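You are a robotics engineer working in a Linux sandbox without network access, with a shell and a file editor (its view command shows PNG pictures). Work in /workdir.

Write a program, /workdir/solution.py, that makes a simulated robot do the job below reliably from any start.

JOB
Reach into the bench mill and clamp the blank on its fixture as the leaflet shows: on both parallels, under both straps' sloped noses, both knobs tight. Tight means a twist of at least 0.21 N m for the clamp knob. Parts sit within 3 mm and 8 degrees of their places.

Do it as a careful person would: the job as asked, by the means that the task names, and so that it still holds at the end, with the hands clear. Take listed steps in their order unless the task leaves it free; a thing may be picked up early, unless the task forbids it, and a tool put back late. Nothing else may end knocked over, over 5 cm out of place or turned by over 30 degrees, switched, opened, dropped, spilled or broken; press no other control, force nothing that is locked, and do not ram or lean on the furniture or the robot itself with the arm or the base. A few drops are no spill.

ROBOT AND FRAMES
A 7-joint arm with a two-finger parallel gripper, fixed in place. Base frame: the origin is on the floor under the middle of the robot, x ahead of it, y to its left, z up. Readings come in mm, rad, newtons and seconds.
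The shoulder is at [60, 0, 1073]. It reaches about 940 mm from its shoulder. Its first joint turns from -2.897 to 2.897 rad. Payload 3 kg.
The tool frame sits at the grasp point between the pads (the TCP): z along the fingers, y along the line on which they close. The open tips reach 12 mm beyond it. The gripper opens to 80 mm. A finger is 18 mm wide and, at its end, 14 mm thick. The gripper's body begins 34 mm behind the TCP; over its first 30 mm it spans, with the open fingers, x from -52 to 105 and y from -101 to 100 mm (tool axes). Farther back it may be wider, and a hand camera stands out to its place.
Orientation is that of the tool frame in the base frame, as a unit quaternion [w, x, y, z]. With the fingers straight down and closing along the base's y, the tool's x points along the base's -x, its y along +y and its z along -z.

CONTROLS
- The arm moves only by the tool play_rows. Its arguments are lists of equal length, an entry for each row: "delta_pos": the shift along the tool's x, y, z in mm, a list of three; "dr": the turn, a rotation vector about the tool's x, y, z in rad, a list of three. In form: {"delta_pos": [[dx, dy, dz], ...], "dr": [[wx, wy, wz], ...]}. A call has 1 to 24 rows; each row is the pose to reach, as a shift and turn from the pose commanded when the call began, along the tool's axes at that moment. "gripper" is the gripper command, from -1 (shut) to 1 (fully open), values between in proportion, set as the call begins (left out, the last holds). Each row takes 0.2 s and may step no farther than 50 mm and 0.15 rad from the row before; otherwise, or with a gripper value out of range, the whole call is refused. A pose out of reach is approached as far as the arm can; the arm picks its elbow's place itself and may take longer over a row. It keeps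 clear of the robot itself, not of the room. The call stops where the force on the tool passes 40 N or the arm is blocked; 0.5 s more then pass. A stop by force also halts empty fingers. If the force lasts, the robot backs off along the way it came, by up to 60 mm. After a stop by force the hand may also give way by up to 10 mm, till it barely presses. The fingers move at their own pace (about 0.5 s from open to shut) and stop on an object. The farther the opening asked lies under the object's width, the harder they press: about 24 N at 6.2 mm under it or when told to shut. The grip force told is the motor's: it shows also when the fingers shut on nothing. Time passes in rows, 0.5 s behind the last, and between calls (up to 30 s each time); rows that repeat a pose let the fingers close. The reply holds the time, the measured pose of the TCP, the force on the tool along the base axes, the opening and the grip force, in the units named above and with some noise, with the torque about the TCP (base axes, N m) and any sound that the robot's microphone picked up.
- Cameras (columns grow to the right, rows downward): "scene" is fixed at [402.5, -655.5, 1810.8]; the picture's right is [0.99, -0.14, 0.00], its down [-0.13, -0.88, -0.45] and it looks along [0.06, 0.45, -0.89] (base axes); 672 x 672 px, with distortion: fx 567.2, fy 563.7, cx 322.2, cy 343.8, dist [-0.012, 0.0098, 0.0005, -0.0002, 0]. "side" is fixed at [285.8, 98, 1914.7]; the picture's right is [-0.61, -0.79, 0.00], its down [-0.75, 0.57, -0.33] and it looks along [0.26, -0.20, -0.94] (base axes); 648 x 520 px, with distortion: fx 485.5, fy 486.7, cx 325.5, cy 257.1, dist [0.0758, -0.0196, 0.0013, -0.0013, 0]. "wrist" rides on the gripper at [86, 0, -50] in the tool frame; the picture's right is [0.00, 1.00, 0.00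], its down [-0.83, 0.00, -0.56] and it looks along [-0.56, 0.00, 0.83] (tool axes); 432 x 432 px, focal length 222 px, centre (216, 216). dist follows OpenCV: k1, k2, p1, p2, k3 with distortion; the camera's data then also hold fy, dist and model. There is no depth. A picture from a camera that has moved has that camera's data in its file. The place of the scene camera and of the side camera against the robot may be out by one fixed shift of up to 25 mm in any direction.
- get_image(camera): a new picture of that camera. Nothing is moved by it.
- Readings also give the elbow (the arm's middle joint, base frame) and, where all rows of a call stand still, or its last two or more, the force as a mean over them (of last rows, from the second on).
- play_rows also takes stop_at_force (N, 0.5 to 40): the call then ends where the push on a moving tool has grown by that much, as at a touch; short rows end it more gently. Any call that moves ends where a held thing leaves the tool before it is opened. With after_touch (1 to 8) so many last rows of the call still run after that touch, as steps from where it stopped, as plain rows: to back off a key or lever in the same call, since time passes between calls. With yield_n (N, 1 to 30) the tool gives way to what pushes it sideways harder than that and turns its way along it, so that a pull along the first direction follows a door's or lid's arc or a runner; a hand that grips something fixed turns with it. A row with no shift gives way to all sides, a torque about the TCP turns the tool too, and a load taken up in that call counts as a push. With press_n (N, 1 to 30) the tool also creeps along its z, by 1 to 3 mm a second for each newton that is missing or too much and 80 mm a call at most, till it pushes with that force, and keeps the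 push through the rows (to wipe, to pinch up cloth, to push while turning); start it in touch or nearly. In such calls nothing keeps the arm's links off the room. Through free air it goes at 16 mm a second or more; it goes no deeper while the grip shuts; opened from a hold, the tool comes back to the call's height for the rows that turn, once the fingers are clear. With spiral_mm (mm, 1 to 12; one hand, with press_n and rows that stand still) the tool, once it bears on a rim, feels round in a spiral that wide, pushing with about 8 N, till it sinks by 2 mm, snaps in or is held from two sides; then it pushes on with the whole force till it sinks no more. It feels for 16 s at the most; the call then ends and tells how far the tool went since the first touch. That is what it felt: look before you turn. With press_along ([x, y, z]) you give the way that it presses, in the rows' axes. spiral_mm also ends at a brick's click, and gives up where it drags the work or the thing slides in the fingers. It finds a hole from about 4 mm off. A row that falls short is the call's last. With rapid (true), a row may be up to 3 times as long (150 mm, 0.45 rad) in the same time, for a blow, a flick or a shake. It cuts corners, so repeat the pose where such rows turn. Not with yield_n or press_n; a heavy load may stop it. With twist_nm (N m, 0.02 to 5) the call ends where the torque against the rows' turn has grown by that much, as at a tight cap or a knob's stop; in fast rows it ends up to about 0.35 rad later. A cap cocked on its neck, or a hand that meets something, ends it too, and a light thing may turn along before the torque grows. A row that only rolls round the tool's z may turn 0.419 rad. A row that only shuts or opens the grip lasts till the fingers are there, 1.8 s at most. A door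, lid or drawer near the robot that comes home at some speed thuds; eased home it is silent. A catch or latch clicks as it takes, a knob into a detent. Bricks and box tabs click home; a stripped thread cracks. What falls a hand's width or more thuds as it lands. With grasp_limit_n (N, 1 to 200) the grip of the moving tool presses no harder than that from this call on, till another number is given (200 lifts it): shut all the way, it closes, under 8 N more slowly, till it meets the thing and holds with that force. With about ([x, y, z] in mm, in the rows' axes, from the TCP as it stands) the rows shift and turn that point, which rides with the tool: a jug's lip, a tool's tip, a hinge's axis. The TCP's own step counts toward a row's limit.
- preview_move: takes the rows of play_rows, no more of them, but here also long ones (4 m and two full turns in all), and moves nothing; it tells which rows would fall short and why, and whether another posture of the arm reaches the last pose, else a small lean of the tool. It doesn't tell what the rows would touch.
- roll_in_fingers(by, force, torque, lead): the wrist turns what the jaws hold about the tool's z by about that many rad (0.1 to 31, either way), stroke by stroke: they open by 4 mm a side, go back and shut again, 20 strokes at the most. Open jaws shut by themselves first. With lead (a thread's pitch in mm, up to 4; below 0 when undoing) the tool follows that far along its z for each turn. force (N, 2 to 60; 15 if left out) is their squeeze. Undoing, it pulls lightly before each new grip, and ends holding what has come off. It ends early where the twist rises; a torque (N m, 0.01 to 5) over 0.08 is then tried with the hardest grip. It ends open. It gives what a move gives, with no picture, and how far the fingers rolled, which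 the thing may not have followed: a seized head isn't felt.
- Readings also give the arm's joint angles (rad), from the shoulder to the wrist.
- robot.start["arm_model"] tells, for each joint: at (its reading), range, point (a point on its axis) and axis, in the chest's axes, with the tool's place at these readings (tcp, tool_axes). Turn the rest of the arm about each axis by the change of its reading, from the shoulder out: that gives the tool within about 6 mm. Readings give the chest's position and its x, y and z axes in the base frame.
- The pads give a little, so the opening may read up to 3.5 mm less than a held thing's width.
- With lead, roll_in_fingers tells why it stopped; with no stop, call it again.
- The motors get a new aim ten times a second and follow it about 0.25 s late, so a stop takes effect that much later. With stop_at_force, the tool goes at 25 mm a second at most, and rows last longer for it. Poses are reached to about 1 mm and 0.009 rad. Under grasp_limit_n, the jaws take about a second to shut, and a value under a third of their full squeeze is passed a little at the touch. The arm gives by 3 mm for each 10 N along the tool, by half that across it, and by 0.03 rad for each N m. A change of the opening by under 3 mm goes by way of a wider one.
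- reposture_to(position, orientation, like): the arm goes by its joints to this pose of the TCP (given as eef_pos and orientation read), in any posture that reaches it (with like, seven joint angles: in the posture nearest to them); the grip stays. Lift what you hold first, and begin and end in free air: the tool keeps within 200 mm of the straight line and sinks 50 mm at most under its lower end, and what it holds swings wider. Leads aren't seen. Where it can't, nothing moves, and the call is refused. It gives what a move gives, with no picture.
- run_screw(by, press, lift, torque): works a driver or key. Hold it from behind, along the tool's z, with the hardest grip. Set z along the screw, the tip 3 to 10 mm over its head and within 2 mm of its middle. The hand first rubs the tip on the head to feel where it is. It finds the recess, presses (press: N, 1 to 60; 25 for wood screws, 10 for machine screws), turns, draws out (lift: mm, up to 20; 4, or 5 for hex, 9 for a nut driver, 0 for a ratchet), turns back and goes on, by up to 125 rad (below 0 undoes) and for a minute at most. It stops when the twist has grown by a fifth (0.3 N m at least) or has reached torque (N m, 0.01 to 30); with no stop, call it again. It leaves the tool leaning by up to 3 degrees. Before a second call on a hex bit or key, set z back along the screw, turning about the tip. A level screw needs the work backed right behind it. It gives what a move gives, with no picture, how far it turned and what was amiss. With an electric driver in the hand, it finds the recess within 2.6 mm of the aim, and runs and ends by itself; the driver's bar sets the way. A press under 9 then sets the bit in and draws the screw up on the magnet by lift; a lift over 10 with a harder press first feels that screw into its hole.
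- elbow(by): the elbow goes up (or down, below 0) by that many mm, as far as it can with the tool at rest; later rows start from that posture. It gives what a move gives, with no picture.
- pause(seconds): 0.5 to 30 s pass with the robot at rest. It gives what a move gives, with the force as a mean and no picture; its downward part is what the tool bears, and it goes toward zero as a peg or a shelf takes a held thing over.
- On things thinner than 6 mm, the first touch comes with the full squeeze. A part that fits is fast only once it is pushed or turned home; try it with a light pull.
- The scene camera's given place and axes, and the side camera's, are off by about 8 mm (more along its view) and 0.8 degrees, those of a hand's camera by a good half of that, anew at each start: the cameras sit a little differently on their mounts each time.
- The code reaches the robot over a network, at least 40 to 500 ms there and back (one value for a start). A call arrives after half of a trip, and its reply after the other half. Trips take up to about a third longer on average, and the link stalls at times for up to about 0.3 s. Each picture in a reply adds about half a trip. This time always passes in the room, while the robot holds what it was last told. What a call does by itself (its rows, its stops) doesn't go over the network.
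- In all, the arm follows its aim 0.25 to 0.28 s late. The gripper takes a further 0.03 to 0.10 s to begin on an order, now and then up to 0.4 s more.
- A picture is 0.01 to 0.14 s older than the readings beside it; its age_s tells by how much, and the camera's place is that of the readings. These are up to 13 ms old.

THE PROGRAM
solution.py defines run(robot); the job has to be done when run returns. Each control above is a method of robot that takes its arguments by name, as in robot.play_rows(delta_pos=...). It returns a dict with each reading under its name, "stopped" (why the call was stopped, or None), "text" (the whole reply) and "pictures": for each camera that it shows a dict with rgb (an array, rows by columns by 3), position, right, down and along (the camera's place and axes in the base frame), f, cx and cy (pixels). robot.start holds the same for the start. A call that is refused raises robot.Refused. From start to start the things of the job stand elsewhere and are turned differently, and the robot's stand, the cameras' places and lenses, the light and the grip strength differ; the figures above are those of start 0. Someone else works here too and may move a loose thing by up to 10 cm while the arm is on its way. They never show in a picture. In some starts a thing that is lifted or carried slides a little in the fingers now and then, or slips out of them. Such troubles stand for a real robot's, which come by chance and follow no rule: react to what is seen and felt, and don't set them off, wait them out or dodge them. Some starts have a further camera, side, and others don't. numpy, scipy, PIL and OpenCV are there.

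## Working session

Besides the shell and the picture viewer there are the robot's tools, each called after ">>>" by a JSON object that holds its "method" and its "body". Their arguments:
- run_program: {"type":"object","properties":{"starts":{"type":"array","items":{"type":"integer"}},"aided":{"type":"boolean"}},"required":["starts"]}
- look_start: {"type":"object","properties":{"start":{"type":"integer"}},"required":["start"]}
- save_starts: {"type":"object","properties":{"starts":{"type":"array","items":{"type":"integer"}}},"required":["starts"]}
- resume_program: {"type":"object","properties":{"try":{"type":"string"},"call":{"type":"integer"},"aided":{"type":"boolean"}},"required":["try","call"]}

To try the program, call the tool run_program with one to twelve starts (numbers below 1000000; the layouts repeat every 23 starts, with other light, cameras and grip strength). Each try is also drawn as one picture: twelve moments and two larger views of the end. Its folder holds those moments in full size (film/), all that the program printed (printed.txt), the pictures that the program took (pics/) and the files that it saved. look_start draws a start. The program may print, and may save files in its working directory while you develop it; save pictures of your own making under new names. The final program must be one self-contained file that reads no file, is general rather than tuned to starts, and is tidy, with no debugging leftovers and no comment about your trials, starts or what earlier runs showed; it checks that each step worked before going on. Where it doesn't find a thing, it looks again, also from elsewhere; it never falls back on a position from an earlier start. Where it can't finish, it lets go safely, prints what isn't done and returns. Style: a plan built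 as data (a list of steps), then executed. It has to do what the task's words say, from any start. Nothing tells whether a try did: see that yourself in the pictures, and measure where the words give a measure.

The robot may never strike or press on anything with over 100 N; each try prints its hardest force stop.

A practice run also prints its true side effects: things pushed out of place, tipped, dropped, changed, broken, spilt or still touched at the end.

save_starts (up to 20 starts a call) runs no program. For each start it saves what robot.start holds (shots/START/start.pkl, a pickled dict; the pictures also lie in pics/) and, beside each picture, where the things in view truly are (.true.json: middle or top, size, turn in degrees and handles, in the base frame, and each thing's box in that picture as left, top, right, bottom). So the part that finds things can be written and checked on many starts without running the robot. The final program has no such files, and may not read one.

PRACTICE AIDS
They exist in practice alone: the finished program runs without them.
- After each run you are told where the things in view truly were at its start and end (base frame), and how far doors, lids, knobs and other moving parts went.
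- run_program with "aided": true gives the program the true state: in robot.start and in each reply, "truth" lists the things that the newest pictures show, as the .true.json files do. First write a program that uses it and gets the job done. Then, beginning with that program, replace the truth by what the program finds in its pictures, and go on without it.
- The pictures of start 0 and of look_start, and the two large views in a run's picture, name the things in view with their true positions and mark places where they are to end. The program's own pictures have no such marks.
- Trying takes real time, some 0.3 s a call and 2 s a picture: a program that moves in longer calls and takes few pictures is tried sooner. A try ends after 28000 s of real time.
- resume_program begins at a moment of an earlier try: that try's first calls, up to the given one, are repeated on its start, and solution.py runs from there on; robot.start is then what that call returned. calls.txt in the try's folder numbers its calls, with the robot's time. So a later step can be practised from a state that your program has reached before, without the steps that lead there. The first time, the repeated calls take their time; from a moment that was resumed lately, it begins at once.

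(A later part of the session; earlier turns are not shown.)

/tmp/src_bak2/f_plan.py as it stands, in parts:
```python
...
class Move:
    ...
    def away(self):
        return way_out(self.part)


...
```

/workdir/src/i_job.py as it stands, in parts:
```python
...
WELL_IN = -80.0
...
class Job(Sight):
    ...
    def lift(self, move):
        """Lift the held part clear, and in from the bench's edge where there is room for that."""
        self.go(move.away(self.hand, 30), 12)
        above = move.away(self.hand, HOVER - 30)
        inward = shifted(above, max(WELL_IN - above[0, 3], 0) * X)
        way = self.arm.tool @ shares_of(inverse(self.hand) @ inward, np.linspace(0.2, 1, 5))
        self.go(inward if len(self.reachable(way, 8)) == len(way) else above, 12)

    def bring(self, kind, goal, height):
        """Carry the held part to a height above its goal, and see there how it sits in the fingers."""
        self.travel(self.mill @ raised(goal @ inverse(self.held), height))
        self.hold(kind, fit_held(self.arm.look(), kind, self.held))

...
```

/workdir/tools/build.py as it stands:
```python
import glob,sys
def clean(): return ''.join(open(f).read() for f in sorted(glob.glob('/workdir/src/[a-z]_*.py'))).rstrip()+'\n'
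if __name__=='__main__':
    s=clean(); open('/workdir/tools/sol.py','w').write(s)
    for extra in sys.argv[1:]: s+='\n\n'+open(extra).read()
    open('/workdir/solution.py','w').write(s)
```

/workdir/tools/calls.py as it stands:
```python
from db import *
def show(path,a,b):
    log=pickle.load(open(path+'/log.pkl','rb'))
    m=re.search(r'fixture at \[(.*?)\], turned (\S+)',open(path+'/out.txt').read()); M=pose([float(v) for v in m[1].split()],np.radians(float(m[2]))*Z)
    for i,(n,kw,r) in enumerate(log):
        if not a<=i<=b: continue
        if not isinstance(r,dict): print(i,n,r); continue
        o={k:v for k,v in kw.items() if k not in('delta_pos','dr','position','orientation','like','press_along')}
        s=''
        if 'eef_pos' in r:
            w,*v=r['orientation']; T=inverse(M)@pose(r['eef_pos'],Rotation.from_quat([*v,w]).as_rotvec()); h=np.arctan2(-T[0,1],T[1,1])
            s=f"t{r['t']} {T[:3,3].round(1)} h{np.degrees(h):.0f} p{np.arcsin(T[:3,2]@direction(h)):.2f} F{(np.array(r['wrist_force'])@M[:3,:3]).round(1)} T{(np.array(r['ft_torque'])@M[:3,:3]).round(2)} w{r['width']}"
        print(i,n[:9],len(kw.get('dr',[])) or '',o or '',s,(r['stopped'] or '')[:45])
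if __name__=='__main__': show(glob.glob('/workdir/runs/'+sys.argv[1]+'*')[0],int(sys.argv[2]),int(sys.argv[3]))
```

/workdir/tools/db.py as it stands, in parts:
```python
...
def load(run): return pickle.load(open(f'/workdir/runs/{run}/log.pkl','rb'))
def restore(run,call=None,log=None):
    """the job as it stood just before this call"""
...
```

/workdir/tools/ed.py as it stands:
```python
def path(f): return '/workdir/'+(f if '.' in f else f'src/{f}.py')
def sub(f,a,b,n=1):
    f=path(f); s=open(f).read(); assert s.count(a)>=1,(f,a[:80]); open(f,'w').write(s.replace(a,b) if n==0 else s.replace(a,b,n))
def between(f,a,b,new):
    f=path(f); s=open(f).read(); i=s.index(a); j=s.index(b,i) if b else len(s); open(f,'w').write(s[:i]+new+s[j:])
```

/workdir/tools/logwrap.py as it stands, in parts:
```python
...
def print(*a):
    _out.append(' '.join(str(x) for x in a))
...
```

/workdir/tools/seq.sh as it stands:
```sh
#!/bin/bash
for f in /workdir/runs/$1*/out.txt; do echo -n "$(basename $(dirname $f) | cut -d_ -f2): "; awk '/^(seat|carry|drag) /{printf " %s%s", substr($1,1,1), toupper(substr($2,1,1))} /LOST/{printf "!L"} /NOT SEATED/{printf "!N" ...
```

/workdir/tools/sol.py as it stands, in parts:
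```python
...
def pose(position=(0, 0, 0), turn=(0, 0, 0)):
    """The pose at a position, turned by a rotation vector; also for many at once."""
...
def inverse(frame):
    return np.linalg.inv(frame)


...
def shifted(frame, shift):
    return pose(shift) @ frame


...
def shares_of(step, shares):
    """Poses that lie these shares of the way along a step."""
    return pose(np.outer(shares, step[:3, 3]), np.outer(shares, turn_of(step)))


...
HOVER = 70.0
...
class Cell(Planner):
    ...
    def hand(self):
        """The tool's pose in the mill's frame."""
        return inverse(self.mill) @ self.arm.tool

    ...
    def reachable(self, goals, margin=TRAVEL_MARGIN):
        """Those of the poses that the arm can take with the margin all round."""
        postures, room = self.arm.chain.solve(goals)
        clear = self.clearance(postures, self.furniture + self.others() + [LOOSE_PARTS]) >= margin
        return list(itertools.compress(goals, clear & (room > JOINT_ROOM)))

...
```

```bash
cd /workdir && cat > /tmp/e.py <<'EOF'
from ed import *
between('i_job','''        inward = shifted(above, max(WELL_IN''','''    def bring(''','''        inward, outward = max(WELL_IN - above[0, 3], 0), np.sign(above[1, 3])
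        for goal in pose(inward * np.array([X, X + 0.5 * outward * Y, 0.6 * X])) @ above:
            way = self.arm.tool @ shares_of(inverse(self.hand) @ goal, np.linspace(0.2, 1, 5))
            if len(self.reachable(way, 5)) == len(way):
                return self.go(goal, 12)
        return self.go(above, 12)

''')
EOF
PYTHONPATH=$PYTHONPATH:tools python3 /tmp/e.py && grep -n -A14 "def lift" src/i_job.py && python3 tools/build.py tools/logwrap.py; cd tools; cat > /tmp/t.py <<'EOF'
from db import *
import glob,os,types
for run in sorted(glob.glob('/workdir/runs/035_start1*')):
    run=os.path.basename(run); log=load(run); st=pickle.load(open(f'/workdir/runs/{run}/states.pkl','rb')); out=[]
    for i in range(2,len(log)):
        if len(st[i]['load']) and not len(st[i-1]['load']):
            j=restore(run,i,log); h=j.hand.copy()
            if h[0,3]>-125: continue
            def go(t,pace=0): j.arm.tool=j.mill@t
            j.go=go; j.lift(types.SimpleNamespace(away=backed_off))
            out.append(f"{h[:2,3].round().astype(int)}>{j.hand[0,3]:.0f}")
    print(run[-3:],' '.join(out))
EOF
export OMP_NUM_THREADS=1; PYTHONPATH=$PYTHONPATH:. timeout 550 python3 /tmp/t.py
```

```text
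71:    def lift(self, move):
72-        """Lift the held part clear, and in from the bench's edge where there is room for that."""
73-        self.go(move.away(self.hand, 30), 12)
74-        above = move.away(self.hand, HOVER - 30)
75-        inward, outward = max(WELL_IN - above[0, 3], 0), np.sign(above[1, 3])
76-        for goal in pose(inward * np.array([X, X + 0.5 * outward * Y, 0.6 * X])) @ above:
77-            way = self.arm.tool @ shares_of(inverse(self.hand) @ goal, np.linspace(0.2, 1, 5))
78-            if len(self.reachable(way, 5)) == len(way):
79-                return self.go(goal, 12)
80-        return self.go(above, 12)
81-
82-    def bring(self, kind, goal, height):
83-        """Carry the held part to a height above its goal, and see there how it sits in the fingers."""
84-        self.travel(self.mill @ raised(goal @ inverse(self.held), height))
85-        self.hold(kind, fit_held(self.arm.look(), kind, self.held))
135 [-167  284]>-80 [-153  411]>-80
136 [-125 -230]>-80
137 [-160  448]>-112 [-143 -467]>-80 [-182 -179]>-187
138 [-126  279]>-80 [-164 -339]>-80
139 [-172  118]>-185 [-159 -280]>-80 [-157 -284]>-80 [-157  310]>-157
140 [-173  319]>-80 [-136  295]>-80 [-147 -261]>-154
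141 [-133  349]>-80 [-162 -315]>-80 [-160 -235]>-162
142 [-173  171]>-182 [-144  286]>-80 [-136 -443]>-80 [-135 -286]>-80
143 [-169  281]>-80
144 [-176  278]>-118 [-134 -328]>-80
145 [-196 -261]>-80
147 [-173  257]>-117 [-131 -321]>-80
```

```bash
cd /workdir && cat > /tmp/e.py <<'EOF'
from ed import *
between('i_job','''    def lift(self, move):''','''    def bring(''','''    def clear_way(self, tool):
        way = self.arm.tool @ shares_of(inverse(self.hand) @ tool, np.linspace(0.2, 1, 5))
        return len(self.reachable(way, 5)) == len(way)

    def lift(self, move):
        """Lift the held part clear, and in from the bench's edge where there is room for that."""
        self.go(move.away(self.hand, 30), 12)
        above = move.away(self.hand, HOVER - 30)
        shifts = max(WELL_IN - above[0, 3], 0) * np.array([X, X + 0.5 * np.sign(above[1, 3]) * Y, 0.6 * X])
        self.go(next(filter(self.clear_way, pose(shifts) @ above), above), 12)

''')
EOF
PYTHONPATH=$PYTHONPATH:tools python3 /tmp/e.py && python3 tools/build.py tools/logwrap.py; cd tools; export OMP_NUM_THREADS=1; PYTHONPATH=$PYTHONPATH:. timeout 550 python3 /tmp/t.py | tail -4; df -h /workdir | tail -1
```

```text
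143 [-169  281]>-80
144 [-176  278]>-118 [-134 -328]>-80
145 [-196 -261]>-80
147 [-173  257]>-117 [-131 -321]>-80
/dev/vda        252G  8.8G   73G  11% /
```

>>> {"method": "run_program", "body": {"starts": [148,149,150,151,152,153,154,155,156,157,158,166], "aided": true}}

```text
start 148: the program ran to its end; ended at 854 s after 346 calls; force stops 0; side effects: none; picture: runs/036_start148/film.png
truly, at the start (base frame, mm): short blank middle [-10.0, 787.0, 751.0], turned -12.0 degrees; short parallel middle [-90.0, 675.0, 752.0], turned 14.0 degrees; clamp strap middle [530.0, 274.0, 747.0], turned 120.0 degrees; short parallel middle [89.0, 677.0, 752.0], turned 99.0 degrees; clamp strap middle [682.0, 285.0, 747.0], turned 56.0 degrees; clamp knob middle [471.0, 101.0, 752.0], turned 146.0 degrees; clamp knob middle [451.0, 247.0, 752.0], turned 116.0 degrees
truly, at the end (base frame, mm): short blank middle [297.0, 510.0, 868.0], turned -45.0 degrees; short parallel middle [309.0, 522.0, 845.0], turned -45.0 degrees; clamp strap middle [341.0, 465.0, 886.0], turned -45.0 degrees; short parallel middle [285.0, 497.0, 845.0], turned 135.0 degrees; clamp strap middle [255.0, 552.0, 886.0], turned 135.0 degrees; clamp knob middle [253.0, 553.0, 905.0], turned 67.0 degrees; clamp knob middle [341.0, 465.0, 905.0], turned -11.0 degrees
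done: the hand clear

start 149: the program ran to its end; ended at 862 s after 362 calls; force stops 0; side effects: none; picture: runs/036_start149/film.png
truly, at the start (base frame, mm): short blank middle [938.0, -42.0, 751.0], turned -81.0 degrees; short parallel middle [850.0, 4.0, 752.0], turned 6.0 degrees; clamp strap middle [358.0, -365.0, 747.0], turned -61.0 degrees; short parallel middle [877.0, -174.0, 752.0], turned -52.0 degrees; clamp strap middle [305.0, -557.0, 747.0], turned -171.0 degrees; clamp knob middle [423.0, -474.0, 752.0], turned -18.0 degrees; clamp knob middle [535.0, -558.0, 752.0], turned -142.0 degrees
truly, at the end (base frame, mm): short blank middle [651.0, -297.0, 868.0], turned -135.0 degrees; short parallel middle [662.0, -309.0, 845.0], turned 45.0 degrees; clamp strap middle [606.0, -341.0, 886.0], turned -136.0 degrees; short parallel middle [638.0, -285.0, 845.0], turned -134.0 degrees; clamp strap middle [694.0, -253.0, 886.0], turned 45.0 degrees; clamp knob middle [694.0, -253.0, 905.0], turned -149.0 degrees; clamp knob middle [607.0, -341.0, 905.0], turned 88.0 degrees
done: the hand clear

start 150: the program ran to its end; ended at 934 s after 404 calls; force stops 0; side effects: none; picture: runs/036_start150/film.png
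truly, at the start (base frame, mm): short blank middle [499.0, 732.0, 751.0], turned -12.0 degrees; short parallel middle [560.0, 571.0, 752.0], turned -26.0 degrees; clamp strap middle [496.0, 39.0, 747.0], turned -16.0 degrees; short parallel middle [622.0, 564.0, 752.0], turned -93.0 degrees; clamp strap middle [439.0, 130.0, 747.0], turned 40.0 degrees; clamp knob middle [573.0, 35.0, 752.0], turned 29.0 degrees
truly, at the end (base frame, mm): short blank middle [620.0, 300.0, 868.0], turned -90.0 degrees; short parallel middle [637.0, 300.0, 845.0], turned -90.0 degrees; clamp strap middle [620.0, 238.0, 886.0], turned -90.0 degrees; short parallel middle [603.0, 301.0, 845.0], turned -90.0 degrees; clamp strap middle [620.0, 362.0, 886.0], turned 90.0 degrees; clamp knob middle [620.0, 362.0, 905.0], turned -43.0 degrees; clamp knob middle [620.0, 238.0, 905.0], turned 138.0 degrees
done: the hand clear

start 151: the program ran to its end; ended at 805 s after 343 calls; force stops 1, the hardest at 40 N; side effects: none; picture: runs/036_start151/film.png
truly, at the start (base frame, mm): short blank middle [135.0, 709.0, 751.0], turned 133.0 degrees; short parallel middle [169.0, 806.0, 752.0], turned -153.0 degrees; clamp strap middle [852.0, 215.0, 747.0], turned -125.0 degrees; short parallel middle [268.0, 702.0, 752.0], turned -24.0 degrees; clamp strap middle [681.0, 177.0, 747.0], turned -75.0 degrees; clamp knob middle [695.0, 446.0, 753.0], turned -37.0 degrees; clamp knob middle [652.0, 266.0, 752.0], turned 32.0 degrees
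truly, at the end (base frame, mm): short blank middle [474.0, 544.0, 868.0], turned 135.0 degrees; short parallel middle [486.0, 557.0, 845.0], turned 135.0 degrees; clamp strap middle [518.0, 501.0, 886.0], turned -45.0 degrees; short parallel middle [461.0, 533.0, 845.0], turned -45.0 degrees; clamp strap middle [430.0, 588.0, 886.0], turned 135.0 degrees; clamp knob middle [518.0, 501.0, 905.0], turned 171.0 degrees; clamp knob middle [430.0, 588.0, 905.0], turned -125.0 degrees
done: the hand clear

start 152: the program ran to its end; ended at 921 s after 425 calls; force stops 0; side effects: none; picture: runs/036_start152/film.png
truly, at the start (base frame, mm): short blank middle [553.0, 396.0, 751.0], turned 4.0 degrees; short parallel middle [416.0, 351.0, 752.0], turned -103.0 degrees; clamp strap middle [470.0, -211.0, 747.0], turned 46.0 degrees; short parallel middle [703.0, 350.0, 752.0], turned -93.0 degrees; clamp strap middle [542.0, -155.0, 747.0], turned -68.0 degrees; clamp knob middle [738.0, -154.0, 752.0], turned 29.0 degrees; clamp knob middle [668.0, -250.0, 752.0], turned -7.0 degrees
truly, at the end (base frame, mm): short blank middle [620.0, 100.0, 868.0], turned 90.0 degrees; short parallel middle [637.0, 100.0, 845.0], turned 90.0 degrees; clamp strap middle [620.0, 162.0, 886.0], turned 91.0 degrees; short parallel middle [603.0, 100.0, 845.0], turned -91.0 degrees; clamp strap middle [621.0, 38.0, 886.0], turned -90.0 degrees; clamp knob middle [620.0, 38.0, 905.0], turned -57.0 degrees; clamp knob middle [620.0, 162.0, 905.0], turned -140.0 degrees
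done: the hand clear

start 153: the program ran to its end; ended at 1001 s after 416 calls; force stops 0; side effects: none; picture: runs/036_start153/film.png
truly, at the start (base frame, mm): short blank middle [112.0, 748.0, 751.0], turned -171.0 degrees; short parallel middle [325.0, 747.0, 752.0], turned -68.0 degrees; clamp strap middle [516.0, 200.0, 747.0], turned 17.0 degrees; short parallel middle [167.0, 595.0, 752.0], turned 93.0 degrees; clamp strap middle [661.0, 305.0, 747.0], turned 0.0 degrees; clamp knob middle [547.0, 268.0, 752.0], turned 161.0 degrees; clamp knob middle [741.0, 232.0, 752.0], turned 66.0 degrees
truly, at the end (base frame, mm): short blank middle [438.0, 510.0, 868.0], turned 134.0 degrees; short parallel middle [427.0, 497.0, 845.0], turned 134.0 degrees; clamp strap middle [394.0, 553.0, 886.0], turned 135.0 degrees; short parallel middle [450.0, 522.0, 845.0], turned 135.0 degrees; clamp strap middle [482.0, 465.0, 886.0], turned -45.0 degrees; clamp knob middle [482.0, 465.0, 905.0], turned -19.0 degrees; clamp knob middle [395.0, 553.0, 905.0], turned -152.0 degrees
done: the hand clear

start 154: the program ran to its end; ended at 1057 s after 442 calls; force stops 0; side effects: none; picture: runs/036_start154/film.png
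truly, at the start (base frame, mm): short blank middle [866.0, 278.0, 751.0], turned -107.0 degrees; short parallel middle [626.0, 128.0, 752.0], turned 47.0 degrees; clamp strap middle [350.0, -169.0, 747.0], turned 102.0 degrees; short parallel middle [784.0, 94.0, 752.0], turned 130.0 degrees; clamp strap middle [463.0, -276.0, 747.0], turned -37.0 degrees; clamp knob middle [419.0, -375.0, 752.0], turned -169.0 degrees; clamp knob middle [619.0, -397.0, 752.0], turned 173.0 degrees
truly, at the end (base frame, mm): short blank middle [651.0, -85.0, 868.0], turned -135.0 degrees; short parallel middle [662.0, -97.0, 845.0], turned 45.0 degrees; clamp strap middle [695.0, -41.0, 886.0], turned 45.0 degrees; short parallel middle [638.0, -73.0, 845.0], turned -135.0 degrees; clamp strap middle [607.0, -129.0, 886.0], turned -135.0 degrees; clamp knob middle [694.0, -41.0, 905.0], turned -141.0 degrees; clamp knob middle [607.0, -129.0, 905.0], turned 7.0 degrees
done: the hand clear

start 155: the program ran to its end; ended at 843 s after 363 calls; force stops 0; side effects: none; picture: runs/036_start155/film.png
truly, at the start (base frame, mm): short blank middle [163.0, 720.0, 751.0], turned 163.0 degrees; short parallel middle [306.0, 719.0, 752.0], turned -94.0 degrees; clamp strap middle [843.0, 142.0, 747.0], turned 13.0 degrees; short parallel middle [241.0, 560.0, 752.0], turned -123.0 degrees; clamp strap middle [659.0, 245.0, 747.0], turned 83.0 degrees; clamp knob middle [896.0, 302.0, 752.0], turned -122.0 degrees; clamp knob middle [713.0, 120.0, 752.0], turned 75.0 degrees
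truly, at the end (base frame, mm): short blank middle [509.0, 510.0, 868.0], turned 134.0 degrees; short parallel middle [521.0, 521.0, 845.0], turned -45.0 degrees; clamp strap middle [466.0, 553.0, 886.0], turned 135.0 degrees; short parallel middle [497.0, 497.0, 845.0], turned 135.0 degrees; clamp strap middle [552.0, 466.0, 886.0], turned -45.0 degrees; clamp knob middle [553.0, 465.0, 905.0], turned -169.0 degrees; clamp knob middle [465.0, 553.0, 905.0], turned -105.0 degrees
done: the hand clear

start 156: the program ran to its end; ended at 915 s after 347 calls; force stops 0; side effects: none; picture: runs/036_start156/film.png
truly, at the start (base frame, mm): short blank middle [593.0, 572.0, 751.0], turned -9.0 degrees; short parallel middle [625.0, 484.0, 752.0], turned -23.0 degrees; clamp strap middle [624.0, -310.0, 747.0], turned 50.0 degrees; short parallel middle [433.0, 479.0, 752.0], turned 112.0 degrees; clamp strap middle [778.0, -101.0, 747.0], turned 54.0 degrees; clamp knob middle [642.0, -51.0, 752.0], turned -87.0 degrees; clamp knob middle [469.0, -111.0, 752.0], turned -2.0 degrees
truly, at the end (base frame, mm): short blank middle [621.0, 201.0, 868.0], turned -90.0 degrees; short parallel middle [603.0, 199.0, 845.0], turned -90.0 degrees; clamp strap middle [619.0, 262.0, 886.0], turned 89.0 degrees; short parallel middle [637.0, 200.0, 845.0], turned 90.0 degrees; clamp strap middle [620.0, 138.0, 886.0], turned -90.0 degrees; clamp knob middle [620.0, 138.0, 905.0], turned 45.0 degrees; clamp knob middle [620.0, 262.0, 905.0], turned -178.0 degrees
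done: the hand clear

start 157: the program ran to its end; ended at 905 s after 379 calls; force stops 0; side effects: none; picture: runs/036_start157/film.png
truly, at the start (base frame, mm): short blank middle [16.0, 775.0, 751.0], turned -63.0 degrees; short parallel middle [60.0, 678.0, 752.0], turned -138.0 degrees; clamp strap middle [405.0, 202.0, 747.0], turned 34.0 degrees; short parallel middle [-115.0, 708.0, 752.0], turned -109.0 degrees; clamp strap middle [525.0, 266.0, 747.0], turned -176.0 degrees; clamp knob middle [322.0, 234.0, 752.0], turned 30.0 degrees
truly, at the end (base frame, mm): short blank middle [298.0, 509.0, 868.0], turned -45.0 degrees; short parallel middle [285.0, 497.0, 845.0], turned 135.0 degrees; clamp strap middle [340.0, 466.0, 886.0], turned -45.0 degrees; short parallel middle [309.0, 521.0, 845.0], turned -45.0 degrees; clamp strap middle [253.0, 553.0, 886.0], turned 135.0 degrees; clamp knob middle [253.0, 553.0, 905.0], turned -65.0 degrees; clamp knob middle [341.0, 465.0, 905.0], turned -170.0 degrees
done: the hand clear

start 158: the program ran to its end; ended at 865 s after 357 calls; force stops 0; side effects: none; picture: runs/036_start158/film.png
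truly, at the start (base frame, mm): short blank middle [417.0, 661.0, 751.0], turned -21.0 degrees; short parallel middle [453.0, 534.0, 752.0], turned -4.0 degrees; clamp strap middle [566.0, -65.0, 747.0], turned 48.0 degrees; short parallel middle [400.0, 318.0, 752.0], turned 69.0 degrees; clamp strap middle [649.0, -117.0, 747.0], turned 33.0 degrees; clamp knob middle [638.0, -212.0, 752.0], turned -37.0 degrees; clamp knob middle [474.0, 18.0, 752.0], turned 43.0 degrees
truly, at the end (base frame, mm): short blank middle [570.0, 250.0, 868.0], turned -90.0 degrees; short parallel middle [587.0, 250.0, 845.0], turned 90.0 degrees; clamp strap middle [570.0, 188.0, 886.0], turned -90.0 degrees; short parallel middle [553.0, 250.0, 845.0], turned 90.0 degrees; clamp strap middle [570.0, 311.0, 886.0], turned 90.0 degrees; clamp knob middle [570.0, 312.0, 905.0], turned 137.0 degrees; clamp knob middle [570.0, 188.0, 905.0], turned -103.0 degrees
done: the hand clear

start 166: the program ran to its end; ended at 843 s after 363 calls; force stops 0; side effects: none; picture: runs/036_start166/film.png
truly, at the start (base frame, mm): short blank middle [165.0, 392.0, 751.0], turned -43.0 degrees; short parallel middle [51.0, 518.0, 752.0], turned 114.0 degrees; clamp strap middle [522.0, 155.0, 747.0], turned -63.0 degrees; short parallel middle [145.0, 580.0, 752.0], turned -166.0 degrees; clamp strap middle [654.0, 177.0, 747.0], turned 46.0 degrees; clamp knob middle [657.0, 83.0, 752.0], turned 155.0 degrees; clamp knob middle [689.0, 299.0, 752.0], turned 46.0 degrees
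truly, at the end (base frame, mm): short blank middle [367.0, 439.0, 868.0], turned -45.0 degrees; short parallel middle [380.0, 451.0, 845.0], turned 135.0 degrees; clamp strap middle [324.0, 483.0, 886.0], turned 135.0 degrees; short parallel middle [356.0, 426.0, 845.0], turned -44.0 degrees; clamp strap middle [411.0, 395.0, 886.0], turned -45.0 degrees; clamp knob middle [324.0, 482.0, 905.0], turned 10.0 degrees; clamp knob middle [411.0, 395.0, 905.0], turned -127.0 degrees
done: the hand clear
```

```bash
cd /workdir && bash tools/seq.sh 036; grep -h "^a knob bears" runs/036*/out.txt | awk '{printf "%s ", $7}'; echo; grep -n -B4 -A4 "passed its limit" runs/036_start151/out.txt | cut -c1-170 | head -20; n=$(grep "passed its limit" runs/036_start151/out.txt | head -1 | sed -E 's/ *#([0-9]+).*/\1/'); export OMP_NUM_THREADS=1; PYTHONPATH=$PYTHONPATH:tools timeout 200 python3 tools/calls.py 036_start151 $((n-4)) $((n+4))
```

```text
start148:  sP cP sP sB sS sS sS sK+ sK+
start149:  sP dP sP dB sB sS? sS dS sS sK+ cK sK+
start150:  dP sP dP sP dB sB cS sS dS sS cK sK+ cK sK+
start151:  sP sP sB sS sS!L sS sK+ dK cK sK+
start152:  sP dP sP!L(r)!N sP dB sB sS cS sS cK sK+ cK sK+
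start153:  cP sP dP dP cP cP? sP sB dS sS dS sS sK+ cK sK+
start154:  cP sP dP cP sP cB dB dB sB dS sS dS? dS sS sK+ cK sK+
start155:  cP sP cP cP sP sB sS sS sK+ cK sK+
start156:  sP cP sP sB sS? sS sS sK+ cK sK+
start157:  sP cP sP sB sS dS sS cK sK+ cK sK+
start158:  cP sP dP sP sB sS? sS sS sK+ cK sK+
start166:  sP cP sP dB sB sS sS? sS sK+ cK sK+
0.39 0.47 0.46 0.44 0.39 0.40 0.44 0.38 0.40 0.38 0.42 0.47 0.42 0.45 0.48 0.45 0.41 0.45 0.40 0.39 0.45 0.39 0.39 0.39 
55-a knob bears a twist of 0.44 N m
56-   seen [-0.  -0.2  0.6] [ 1.4 -0.2 -7.4] 0.75
57-drag knob [  86. -226.  -87.] [ -52. -306.  -87.] 91 w 0.0 t 532.7
58-   refined [ 0.1 -0.4  0. ] [ 0.   0.  -0.2] 0.71
59:   #253 play_rows stopped in row 11: the force on the tool passed its limit at 40 N (the readings are from after the stop) 
60-carry knob [  53. -242.  -87.] [ -80. -320.  -87.] 24 w 32.0 t 563.9
61-   refined [-0.2 -0.3 -0. ] [-0.   0.  -3.7] 0.66
62-   gripped True 31.0 42.7
63-   lowered [ 0.3  0.1 -0. ] [ 0.  -0.3 -0.2] [-0.3, -0.9, 0.5]
249 play_rows 3  t553.1 [  94.  -241.   -30.8] h82 p0.77 F[-1.  -0.   0.5] T[0. 0. 0.] w0.0 
250 play_rows 10 {'stop_at_force': 4.0} t555.7 [  97.5 -230.3  -51.5] h82 p0.77 F[-0.2 -0.2 -0.3] T[ 0.01  0.01 -0.02] w0.0 
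251 play_rows 14 {'stop_at_force': 2} t557.5 [  97.1 -230.1  -58.3] h82 p0.77 F[1.1 0.4 0.5] T[-0.04 -0.03  0.03] w0.0 stopped in row 6: the force on the tool chang
252 play_rows 4 {'press_n': 8.0} t558.9 [  97.4 -230.2  -58.3] h82 p0.77 F[-2.3  0.9  7.6] T[ 0.03  0.14 -0.01] w0.0 
253 play_rows 13 {'press_n': 8.0} t561.5 [  65.5 -249.5  -58.3] h82 p0.77 F[-0.6 -0.8  1.7] T[0.05 0.05 0.01] w0.0 stopped in row 11: the force on the tool pass
254 play_rows 2  t562.5 [  65.2 -248.9  -50.8] h82 p0.77 F[ 0.4  0.1 -0.8] T[ 0.03 -0.03 -0.01] w0.0 
255 play_rows 4  t563.9 [  59.7 -270.5    6.1] h82 p0.77 F[-0.1  0.4 -0.4] T[-0.01 -0.03 -0.02] w0.0 
256 get_image  {'camera': 'wrist'}  
257 play_rows 3 {'gripper': 0.1499999999999999} t568.7 [  59.5 -270.4    6.7] h82 p0.77 F[ 0.  -0.1  0.5] T[0.01 0.01 0.  ] w46.1 
```

```bash
cd /workdir && cp -r src /tmp/src_bak9 && python3 tools/build.py && wc -l solution.py && grep -n -E '.{121,}' solution.py; grep -n -i -E 'open\(|pickle|truth|debug|trial|start [0-9]|#[^ ]|TODO' solution.py | head; python3 -m pyflakes solution.py 2>&1 | head; python3 - <<'EOF'
import ast,re,collections
src=open('/workdir/solution.py').read(); t=ast.parse(src)
names=[n.name for n in ast.walk(t) if isinstance(n,(ast.FunctionDef,ast.ClassDef))]
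for n in t.body:
    if isinstance(n,ast.Assign):
        for x in ast.walk(n.targets[0]):
            if isinstance(x,ast.Name): names.append(x.id)
print('unused:',[n for n in names if len(re.findall(r'\b'+n+r'\b',src))<2])
EOF
grep -n -B3 -A3 '^# ----' solution.py | head -50
```

```text
2028 solution.py
589:    def moved(trial):
590:        return pivot @ pose(trial[:3], trial[3:]) @ local
592:    def misses(trial):
593:        return np.concatenate([((picture.project(apply(moved(trial), points)) - pixels) * across).sum(1)
1377:        trial = self.next_grasps(part.kind, part.frame, seats)
1389:            after = self.costs_at(goals[going], trial, others).min(1, initial=np.inf)
python3.13: No module named pyflakes
unused: ['run', '__len__', '__getitem__']
32-    """The held part has left the fingers."""
33-
34-
35:# ---------------------------------------------------------------------------------------------- poses
36-
37-def pose(position=(0, 0, 0), turn=(0, 0, 0)):
38-    """The pose at a position, turned by a rotation vector; also for many at once."""
--
151-    return np.any([behind(eye[None], points, planes)[0] for planes in solids], 0)
152-
153-
154:# ------------------------------------------------------------------------------------------- pictures
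155-
156-CAMERA_IN_TOOL = pose((86.2, 0, -50.2), -0.5974 * Y) @ pose(turn=QUARTER * Z)
157-MOUNT_SPREAD = np.array([5, 5, 5, 0.01, 0.01, 0.01])
--
283-    return values
284-
285-
286:# --------------------------------------------------------------------------------- finding the fixture
287-
288-HOUSING = solid(extruded([(-150, -90), (-150, -20), (-134, -20), (190, 372), (400, 372), (400, -90)], (-210, 210)))
289-AROUND_MILL = np.vstack([lattice(range(-190, 200, 55), [-330, -245, 245, 330], [BENCH]),
--
451-    return solid(apply(mill_pose(places[scores.argmax()]), LEAFLET_BODY)) if scores.max() > 0.5 else otherwise
452-
453-
454:# ------------------------------------------------------------------------------------------ the parts
455-
456-def hull_edges(points):
457-    """A convex body's edge samples, once for each face, with its normal and its neighbour's appended."""
--
730-    return [part for part in found if distance(part.centre, [region]) <= 0]
731-
732-
733:# -------------------------------------------------------------------------------------------- the arm
734-
735-STRETCHED_ELBOW = 0.5
736-JOINT_ROOM = 0.06
--
939-        self.rows([self.aim] * 3, gripper=float(np.clip(opening / 40 - 1, -1, 1)), **options)
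940-
941-
942:# ------------------------------------------------------------------------- parts that lie any way at all
943-
944-def changes(picture, before, level):
945-    """For each pixel from 0 to 1 whether it differs from an earlier picture taken from the same place."""
--
1043-    return Part(kind, inverse(mill) @ sharpen(pictures, kind, mill @ frames, 5, 1200, gates)), pictures
1044-
```

```bash
cd /workdir && mv src/e_fallen.py src/d_stray.py && sed -i 's/\btrial\b/change/g' src/d_parts.py && sed -i 's/\btrial\b/following/g' src/f_plan.py && python3 - <<'EOF'
import glob,re
for f in glob.glob('/workdir/src/*.py'):
    s=open(f).read()
    s=re.sub(r'^# -+ (.*)$',lambda m:'# '+'-'*(117-len(m[1]))+' '+m[1],s,flags=re.M)
    open(f,'w').write(s)
EOF
python3 tools/build.py && grep -n -E '.{121,}' solution.py; grep -n '^# ---' solution.py | cut -c1-8,95-130; grep -n -w -E 'change|following' solution.py | cut -c1-120; cd /tmp && python3 -c "
import importlib.util,sys
sp=importlib.util.spec_from_file_location('s','/workdir/solution.py'); m=importlib.util.module_from_spec(sp); sys.modules['s']=m; sp.loader.exec_module(m); print(m.run)"; cp /workdir/solution.py /tmp/final_candidate1.py
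```

```text
35:# -------------------------- poses
154:# ----------------------- pictures
286:# ------------ finding the fixture
454:# ---------------------- the parts
733:# -- parts that lie any way at all
837:# ------------------------ the arm
1046:# ----------------- choosing moves
1402:# --------- getting about the mill
1553:# --------- keeping track of parts
1749:# ------------- handling the parts
474:    one in which it is used first. `twins` are the turns about z that change nothing. Let go with a
557:    """The change of colour across each sample, whichever way it goes."""
589:    def moved(change):
590:        return pivot @ pose(change[:3], change[3:]) @ local
592:    def misses(change):
593:        return np.concatenate([((picture.project(apply(moved(change), points)) - pixels) * across).sum(1)
1312:        following = self.next_grasps(kind, rest, seats)
1319:            costs += 2 * self.costs_at(places @ rest, following, others).min(1, initial=np.inf)
1377:        following = self.next_grasps(part.kind, part.frame, seats)
1389:            after = self.costs_at(goals[going], following, others).min(1, initial=np.inf)
1492:        """Take the planned posture where the arm has strayed from it and has the room to change."""
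<function run at 0x7f943b927380>
```

>>> {"method": "run_program", "body": {"starts": [1000,1001,1002,1003,1004,1005,1006,1007,1008,1009,1010,1011]}}

```text
start 1000: the program ran to its end; ended at 922 s after 445 calls; force stops 0; side effects: none; picture: runs/037_start1000/film.png
truly, at the start (base frame, mm): short blank middle [938.0, -43.0, 751.0], turned -81.0 degrees; short parallel middle [850.0, 4.0, 752.0], turned 6.0 degrees; clamp strap middle [358.0, -365.0, 747.0], turned -61.0 degrees; short parallel middle [877.0, -174.0, 752.0], turned -52.0 degrees; clamp strap middle [305.0, -557.0, 747.0], turned -171.0 degrees; clamp knob middle [423.0, -474.0, 752.0], turned -18.0 degrees
truly, at the end (base frame, mm): short blank middle [938.0, -43.0, 751.0], turned -81.0 degrees; short parallel middle [708.0, -474.0, 820.0], turned -90.0 degrees; clamp strap middle [358.0, -365.0, 747.0], turned -61.0 degrees; short parallel middle [662.0, -309.0, 845.0], turned -135.0 degrees; clamp strap middle [305.0, -557.0, 747.0], turned -171.0 degrees; clamp knob middle [423.0, -474.0, 752.0], turned -18.0 degrees
fixture at [ 650.5 -297.1  840.5], turned -45.1 degrees, from 7 views
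done: the fixture found
done: the parts looked for
a parallel slipped out of the fingers
stopped: a parallel cannot be found; not done: both parallels in their pockets; the blank on the parallels; both straps on their studs, noses on the blank; both knobs tight

start 1001: the program ran to its end; ended at 1156 s after 432 calls; force stops 0; side effects: none; picture: runs/037_start1001/film.png
truly, at the start (base frame, mm): short blank middle [499.0, 732.0, 751.0], turned -12.0 degrees; short parallel middle [560.0, 571.0, 752.0], turned -26.0 degrees; clamp strap middle [496.0, 39.0, 747.0], turned -16.0 degrees; short parallel middle [622.0, 564.0, 752.0], turned -93.0 degrees; clamp strap middle [439.0, 130.0, 747.0], turned 40.0 degrees; clamp knob middle [573.0, 35.0, 752.0], turned 29.0 degrees; clamp knob middle [716.0, -27.0, 752.0], turned -70.0 degrees
truly, at the end (base frame, mm): short blank middle [620.0, 300.0, 868.0], turned -90.0 degrees; short parallel middle [637.0, 300.0, 845.0], turned -90.0 degrees; clamp strap middle [621.0, 239.0, 886.0], turned -90.0 degrees; short parallel middle [603.0, 300.0, 845.0], turned -90.0 degrees; clamp strap middle [620.0, 362.0, 886.0], turned 90.0 degrees; clamp knob middle [620.0, 362.0, 905.0], turned -84.0 degrees; clamp knob middle [620.0, 238.0, 905.0], turned 112.0 degrees
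fixture at [619.9 300.2 839.5], turned -0.1 degrees, from 7 views
done: the fixture found
done: the parts looked for
done: both parallels in their pockets
done: the blank on the parallels
done: both straps on their studs, noses on the blank
a knob bears a twist of 0.38 N m
a knob bears a twist of 0.36 N m
done: both knobs tight
done: the hand clear

start 1002: the program ran to its end; ended at 859 s after 360 calls; force stops 0; side effects: none; picture: runs/037_start1002/film.png
truly, at the start (base frame, mm): short blank middle [135.0, 709.0, 751.0], turned 133.0 degrees; short parallel middle [169.0, 806.0, 752.0], turned -153.0 degrees; clamp strap middle [852.0, 215.0, 747.0], turned -125.0 degrees; short parallel middle [268.0, 702.0, 752.0], turned -24.0 degrees; clamp strap middle [681.0, 177.0, 747.0], turned -75.0 degrees; clamp knob middle [652.0, 266.0, 752.0], turned 32.0 degrees
truly, at the end (base frame, mm): short blank middle [474.0, 545.0, 868.0], turned 135.0 degrees; short parallel middle [486.0, 556.0, 845.0], turned 135.0 degrees; clamp strap middle [517.0, 502.0, 886.0], turned -46.0 degrees; short parallel middle [462.0, 532.0, 845.0], turned -45.0 degrees; clamp strap middle [431.0, 588.0, 886.0], turned 135.0 degrees; clamp knob middle [518.0, 501.0, 905.0], turned 33.0 degrees; clamp knob middle [430.0, 588.0, 905.0], turned -81.0 degrees
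fixture at [474.1 544.6 842.8], turned 45.0 degrees, from 7 views
done: the fixture found
done: the parts looked for
done: both parallels in their pockets
done: the blank on the parallels
done: both straps on their studs, noses on the blank
a knob bears a twist of 0.39 N m
a knob bears a twist of 0.46 N m
done: both knobs tight
done: the hand clear

start 1003: the program ran to its end; ended at 1115 s after 472 calls; force stops 0; side effects: none; picture: runs/037_start1003/film.png
truly, at the start (base frame, mm): short blank middle [553.0, 396.0, 751.0], turned 4.0 degrees; short parallel middle [416.0, 351.0, 752.0], turned -103.0 degrees; clamp strap middle [470.0, -211.0, 747.0], turned 46.0 degrees; short parallel middle [703.0, 350.0, 752.0], turned -93.0 degrees; clamp strap middle [542.0, -155.0, 747.0], turned -68.0 degrees; clamp knob middle [738.0, -154.0, 752.0], turned 29.0 degrees; clamp knob middle [668.0, -250.0, 752.0], turned -7.0 degrees
truly, at the end (base frame, mm): short blank middle [621.0, 100.0, 868.0], turned 90.0 degrees; short parallel middle [637.0, 101.0, 845.0], turned 90.0 degrees; clamp strap middle [620.0, 162.0, 886.0], turned 90.0 degrees; short parallel middle [603.0, 101.0, 845.0], turned -90.0 degrees; clamp strap middle [620.0, 38.0, 886.0], turned -90.0 degrees; clamp knob middle [620.0, 38.0, 905.0], turned -160.0 degrees; clamp knob middle [620.0, 162.0, 905.0], turned -164.0 degrees
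fixture at [620.  100.4 840.3], turned -0.0 degrees, from 7 views
done: the fixture found
done: the parts looked for
a parallel slipped out of the fingers
done: both parallels in their pockets
done: the blank on the parallels
done: both straps on their studs, noses on the blank
a knob bears a twist of 0.43 N m
a knob bears a twist of 0.41 N m
done: both knobs tight
done: the hand clear

start 1004: the program ran to its end; ended at 993 s after 431 calls; force stops 0; side effects: none; picture: runs/037_start1004/film.png
truly, at the start (base frame, mm): short blank middle [112.0, 749.0, 751.0], turned -171.0 degrees; short parallel middle [325.0, 747.0, 752.0], turned -68.0 degrees; clamp strap middle [516.0, 200.0, 747.0], turned 17.0 degrees; short parallel middle [167.0, 595.0, 752.0], turned 93.0 degrees; clamp strap middle [661.0, 305.0, 747.0], turned 0.0 degrees; clamp knob middle [547.0, 268.0, 752.0], turned 161.0 degrees; clamp knob middle [741.0, 232.0, 752.0], turned 66.0 degrees
truly, at the end (base frame, mm): short blank middle [438.0, 509.0, 868.0], turned 134.0 degrees; short parallel middle [427.0, 497.0, 845.0], turned 135.0 degrees; clamp strap middle [396.0, 553.0, 886.0], turned 135.0 degrees; short parallel middle [451.0, 521.0, 845.0], turned 135.0 degrees; clamp strap middle [482.0, 464.0, 886.0], turned -45.0 degrees; clamp knob middle [482.0, 465.0, 905.0], turned 0.0 degrees; clamp knob middle [395.0, 553.0, 905.0], turned -136.0 degrees
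fixture at [438.6 509.3 839.7], turned 45.1 degrees, from 7 views
done: the fixture found
done: the parts looked for
done: both parallels in their pockets
done: the blank on the parallels
done: both straps on their studs, noses on the blank
a knob bears a twist of 0.38 N m
a knob bears a twist of 0.42 N m
done: both knobs tight
done: the hand clear

start 1005: the program ran to its end; ended at 1021 s after 404 calls; force stops 0; side effects: none; picture: runs/037_start1005/film.png
truly, at the start (base frame, mm): short blank middle [866.0, 278.0, 751.0], turned -107.0 degrees; short parallel middle [626.0, 128.0, 752.0], turned 47.0 degrees; clamp strap middle [350.0, -169.0, 747.0], turned 102.0 degrees; short parallel middle [784.0, 94.0, 752.0], turned 130.0 degrees; clamp strap middle [463.0, -276.0, 747.0], turned -37.0 degrees; clamp knob middle [419.0, -375.0, 752.0], turned -169.0 degrees; clamp knob middle [619.0, -397.0, 752.0], turned 173.0 degrees
truly, at the end (base frame, mm): short blank middle [651.0, -85.0, 868.0], turned -135.0 degrees; short parallel middle [663.0, -97.0, 845.0], turned 45.0 degrees; clamp strap middle [694.0, -41.0, 886.0], turned 45.0 degrees; short parallel middle [639.0, -73.0, 845.0], turned -135.0 degrees; clamp strap middle [606.0, -129.0, 886.0], turned -135.0 degrees; clamp knob middle [694.0, -41.0, 905.0], turned 146.0 degrees; clamp knob middle [607.0, -129.0, 905.0], turned 128.0 degrees
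fixture at [650.6 -84.8 838.8], turned -45.1 degrees, from 7 views
done: the fixture found
done: the parts looked for
done: both parallels in their pockets
done: the blank on the parallels
done: both straps on their studs, noses on the blank
a knob bears a twist of 0.42 N m
a knob bears a twist of 0.39 N m
done: both knobs tight
done: the hand clear

start 1006: the program ran to its end; ended at 864 s after 405 calls; force stops 1, the hardest at 44 N; side effects: none; picture: runs/037_start1006/film.png
truly, at the start (base frame, mm): short blank middle [163.0, 720.0, 751.0], turned 163.0 degrees; short parallel middle [306.0, 719.0, 752.0], turned -94.0 degrees; clamp strap middle [843.0, 142.0, 747.0], turned 13.0 degrees; short parallel middle [241.0, 560.0, 752.0], turned -123.0 degrees; clamp strap middle [659.0, 245.0, 747.0], turned 83.0 degrees; clamp knob middle [896.0, 302.0, 752.0], turned -122.0 degrees; clamp knob middle [713.0, 120.0, 752.0], turned 75.0 degrees
truly, at the end (base frame, mm): short blank middle [510.0, 510.0, 868.0], turned 135.0 degrees; short parallel middle [497.0, 498.0, 845.0], turned -45.0 degrees; clamp strap middle [465.0, 552.0, 886.0], turned 135.0 degrees; short parallel middle [521.0, 521.0, 845.0], turned 135.0 degrees; clamp strap middle [552.0, 466.0, 886.0], turned -43.0 degrees; clamp knob middle [553.0, 465.0, 912.0], turned 125.0 degrees; clamp knob middle [465.0, 553.0, 905.0], turned -112.0 degrees
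fixture at [509.3 509.  842. ], turned 44.9 degrees, from 7 views
done: the fixture found
done: the parts looked for
done: both parallels in their pockets
done: the blank on the parallels
done: both straps on their studs, noses on the blank
a knob bears a twist of 0.46 N m
a move with a knob was given up: the arm was stopped on its way (stopped in row 2: the force on the tool passed its limit at 44 N (the readings are from after the stop); the commanded pose is now the measured one)
stopped: no free way for the arm; not done: both knobs tight

start 1007: the program ran to its end; ended at 1179 s after 520 calls; force stops 0; side effects: none; picture: runs/037_start1007/film.png
truly, at the start (base frame, mm): short blank middle [593.0, 572.0, 751.0], turned -9.0 degrees; short parallel middle [625.0, 484.0, 752.0], turned -23.0 degrees; clamp strap middle [624.0, -310.0, 747.0], turned 50.0 degrees; short parallel middle [433.0, 479.0, 752.0], turned 112.0 degrees; clamp strap middle [778.0, -101.0, 747.0], turned 54.0 degrees; clamp knob middle [642.0, -51.0, 752.0], turned -87.0 degrees; clamp knob middle [469.0, -111.0, 752.0], turned -2.0 degrees
truly, at the end (base frame, mm): short blank middle [620.0, 200.0, 868.0], turned 90.0 degrees; short parallel middle [637.0, 200.0, 845.0], turned 90.0 degrees; clamp strap middle [621.0, 262.0, 886.0], turned 90.0 degrees; short parallel middle [603.0, 200.0, 845.0], turned 90.0 degrees; clamp strap middle [619.0, 138.0, 886.0], turned -90.0 degrees; clamp knob middle [620.0, 138.0, 905.0], turned 10.0 degrees; clamp knob middle [620.0, 262.0, 905.0], turned -127.0 degrees
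fixture at [619.9 199.8 840.2], turned 0.0 degrees, from 7 views
done: the fixture found
done: the parts looked for
a parallel slipped out of the fingers
a parallel slipped out of the fingers
a parallel slipped out of the fingers
a parallel slipped out of the fingers
done: both parallels in their pockets
a blank slipped out of the fingers
done: the blank on the parallels
done: both straps on their studs, noses on the blank
a knob bears a twist of 0.40 N m
a knob slipped out of the fingers
a knob bears a twist of 0.39 N m
done: both knobs tight
done: the hand clear

start 1008: the program ran to its end; ended at 899 s after 403 calls; force stops 0; side effects: none; picture: runs/037_start1008/film.png
truly, at the start (base frame, mm): short blank middle [16.0, 775.0, 751.0], turned -63.0 degrees; short parallel middle [60.0, 678.0, 752.0], turned -138.0 degrees; clamp strap middle [405.0, 202.0, 747.0], turned 34.0 degrees; short parallel middle [-115.0, 708.0, 752.0], turned -109.0 degrees; clamp strap middle [525.0, 266.0, 747.0], turned -176.0 degrees; clamp knob middle [322.0, 234.0, 752.0], turned 30.0 degrees; clamp knob middle [643.0, 418.0, 752.0], turned 20.0 degrees
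truly, at the end (base frame, mm): short blank middle [297.0, 510.0, 868.0], turned -45.0 degrees; short parallel middle [284.0, 497.0, 845.0], turned 135.0 degrees; clamp strap middle [339.0, 466.0, 886.0], turned -45.0 degrees; short parallel middle [309.0, 521.0, 845.0], turned -45.0 degrees; clamp strap middle [253.0, 553.0, 886.0], turned 135.0 degrees; clamp knob middle [253.0, 553.0, 905.0], turned 139.0 degrees; clamp knob middle [341.0, 465.0, 905.0], turned -116.0 degrees
fixture at [297. 509. 840.], turned 44.9 degrees, from 7 views
done: the fixture found
done: the parts looked for
done: both parallels in their pockets
done: the blank on the parallels
done: both straps on their studs, noses on the blank
a knob bears a twist of 0.45 N m
a knob bears a twist of 0.37 N m
done: both knobs tight
done: the hand clear

start 1009: the program ran to its end; ended at 893 s after 381 calls; force stops 0; side effects: none; picture: runs/037_start1009/film.png
truly, at the start (base frame, mm): short blank middle [416.0, 662.0, 751.0], turned -21.0 degrees; short parallel middle [453.0, 535.0, 752.0], turned -4.0 degrees; clamp strap middle [566.0, -65.0, 747.0], turned 48.0 degrees; short parallel middle [400.0, 318.0, 752.0], turned 69.0 degrees; clamp strap middle [649.0, -117.0, 747.0], turned 33.0 degrees; clamp knob middle [638.0, -212.0, 752.0], turned -37.0 degrees; clamp knob middle [474.0, 18.0, 752.0], turned 43.0 degrees
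truly, at the end (base frame, mm): short blank middle [570.0, 250.0, 868.0], turned -90.0 degrees; short parallel middle [587.0, 251.0, 845.0], turned -90.0 degrees; clamp strap middle [570.0, 188.0, 886.0], turned -90.0 degrees; short parallel middle [553.0, 250.0, 845.0], turned 91.0 degrees; clamp strap middle [570.0, 312.0, 886.0], turned 90.0 degrees; clamp knob middle [570.0, 312.0, 905.0], turned 152.0 degrees; clamp knob middle [570.0, 188.0, 905.0], turned -103.0 degrees
fixture at [570.2 250.2 840.5], turned 0.1 degrees, from 7 views
done: the fixture found
done: the parts looked for
done: both parallels in their pockets
done: the blank on the parallels
done: both straps on their studs, noses on the blank
a knob bears a twist of 0.41 N m
a knob bears a twist of 0.46 N m
done: both knobs tight
done: the hand clear

start 1010: the program ran to its end; ended at 866 s after 361 calls; force stops 0; side effects: none; picture: runs/037_start1010/film.png
truly, at the start (base frame, mm): short blank middle [688.0, 28.0, 751.0], turned 161.0 degrees; short parallel middle [856.0, 71.0, 752.0], turned 121.0 degrees; clamp strap middle [256.0, -466.0, 747.0], turned 120.0 degrees; short parallel middle [754.0, 59.0, 752.0], turned 129.0 degrees; clamp strap middle [269.0, -326.0, 747.0], turned -63.0 degrees; clamp knob middle [477.0, -554.0, 752.0], turned 158.0 degrees; clamp knob middle [330.0, -299.0, 752.0], turned 119.0 degrees
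truly, at the end (base frame, mm): short blank middle [580.0, -226.0, 868.0], turned -136.0 degrees; short parallel middle [591.0, -238.0, 845.0], turned 45.0 degrees; clamp strap middle [623.0, -184.0, 886.0], turned 45.0 degrees; short parallel middle [568.0, -214.0, 845.0], turned 45.0 degrees; clamp strap middle [536.0, -270.0, 886.0], turned -134.0 degrees; clamp knob middle [536.0, -270.0, 905.0], turned 22.0 degrees; clamp knob middle [624.0, -183.0, 905.0], turned -14.0 degrees
fixture at [ 579.7 -226.4  839.1], turned -45.0 degrees, from 7 views
done: the fixture found
done: the parts looked for
done: both parallels in their pockets
done: the blank on the parallels
done: both straps on their studs, noses on the blank
a knob bears a twist of 0.40 N m
a knob bears a twist of 0.42 N m
done: both knobs tight
done: the hand clear

start 1011: the program ran to its end; ended at 947 s after 373 calls; force stops 0; side effects: none; picture: runs/037_start1011/film.png
truly, at the start (base frame, mm): short blank middle [863.0, 351.0, 751.0], turned 40.0 degrees; short parallel middle [903.0, 236.0, 752.0], turned 7.0 degrees; clamp strap middle [218.0, -314.0, 747.0], turned -29.0 degrees; short parallel middle [799.0, 177.0, 752.0], turned 161.0 degrees; clamp strap middle [527.0, -339.0, 747.0], turned -45.0 degrees; clamp knob middle [398.0, -84.0, 752.0], turned 110.0 degrees; clamp knob middle [617.0, -437.0, 752.0], turned 136.0 degrees
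truly, at the end (base frame, mm): short blank middle [651.0, -85.0, 868.0], turned 45.0 degrees; short parallel middle [663.0, -97.0, 845.0], turned 45.0 degrees; clamp strap middle [694.0, -42.0, 886.0], turned 45.0 degrees; short parallel middle [639.0, -73.0, 845.0], turned -135.0 degrees; clamp strap middle [607.0, -128.0, 886.0], turned -136.0 degrees; clamp knob middle [694.0, -41.0, 905.0], turned 62.0 degrees; clamp knob middle [607.0, -129.0, 905.0], turned 2.0 degrees
fixture at [650.7 -85.2 840.6], turned -45.0 degrees, from 7 views
done: the fixture found
done: the parts looked for
done: both parallels in their pockets
done: the blank on the parallels
done: both straps on their studs, noses on the blank
a knob bears a twist of 0.38 N m
a knob bears a twist of 0.41 N m
done: both knobs tight
done: the hand clear
```

```bash
cd /workdir; ls runs/037_start1006 runs/037_start1006/pics | head -20; ls runs/037_start1006/pics | wc -l; tail -62 runs/037_start1006/calls.txt | cut -c1-200
```

```text
runs/037_start1006:
calls.txt
film
film.png
pics
printed.txt
solution.py

runs/037_start1006/pics:
000_scene.json
000_scene.png
000_side.json
000_side.png
000_wrist.json
000_wrist.png
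004_wrist.json
004_wrist.png
006_wrist.json
006_wrist.png
009_wrist.json
130
344 741.3 s play_rows
345 742.4 s reposture_to
346 742.6 s get_image
347 749.7 s play_rows
348 753.7 s play_rows
349 758.2 s play_rows
350 761.6 s play_rows
351 763.0 s reposture_to
352 763.2 s get_image
353 764.9 s play_rows
354 767.6 s play_rows
355 769.1 s play_rows
356 770.5 s play_rows
357 772.3 s play_rows
358 773.8 s play_rows
359 778.9 s play_rows
360 783.9 s play_rows
361 785.5 s reposture_to
362 785.6 s get_image
363 787.1 s play_rows
364 788.6 s play_rows
365 790.5 s play_rows
366 791.9 s play_rows
367 793.4 s play_rows
368 793.5 s get_image
369 795.6 s play_rows
370 800.8 s play_rows
371 805.8 s play_rows
372 807.0 s reposture_to
373 807.2 s get_image
374 808.9 s play_rows
375 811.5 s play_rows
376 813.0 s play_rows
377 814.4 s play_rows
378 816.1 s play_rows
379 819.8 s play_rows
380 823.1 s play_rows
381 824.2 s reposture_to
382 826.6 s play_rows
383 826.8 s get_image
384 828.0 s play_rows
385 829.3 s play_rows
386 830.6 s play_rows
387 834.2 s play_rows
388 836.0 s play_rows
389 837.1 s play_rows
390 838.4 s play_rows
391 840.0 s reposture_to
392 845.3 s play_rows
393 845.4 s get_image
394 846.6 s play_rows
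395 847.9 s play_rows
396 849.6 s play_rows
397 853.0 s play_rows
398 854.9 s play_rows
399 855.9 s play_rows
400 857.0 s play_rows
401 858.1 s play_rows
402 859.5 s play_rows
403 861.0 s play_rows
404 863.1 s play_rows
405 864.2 s reposture_to
```

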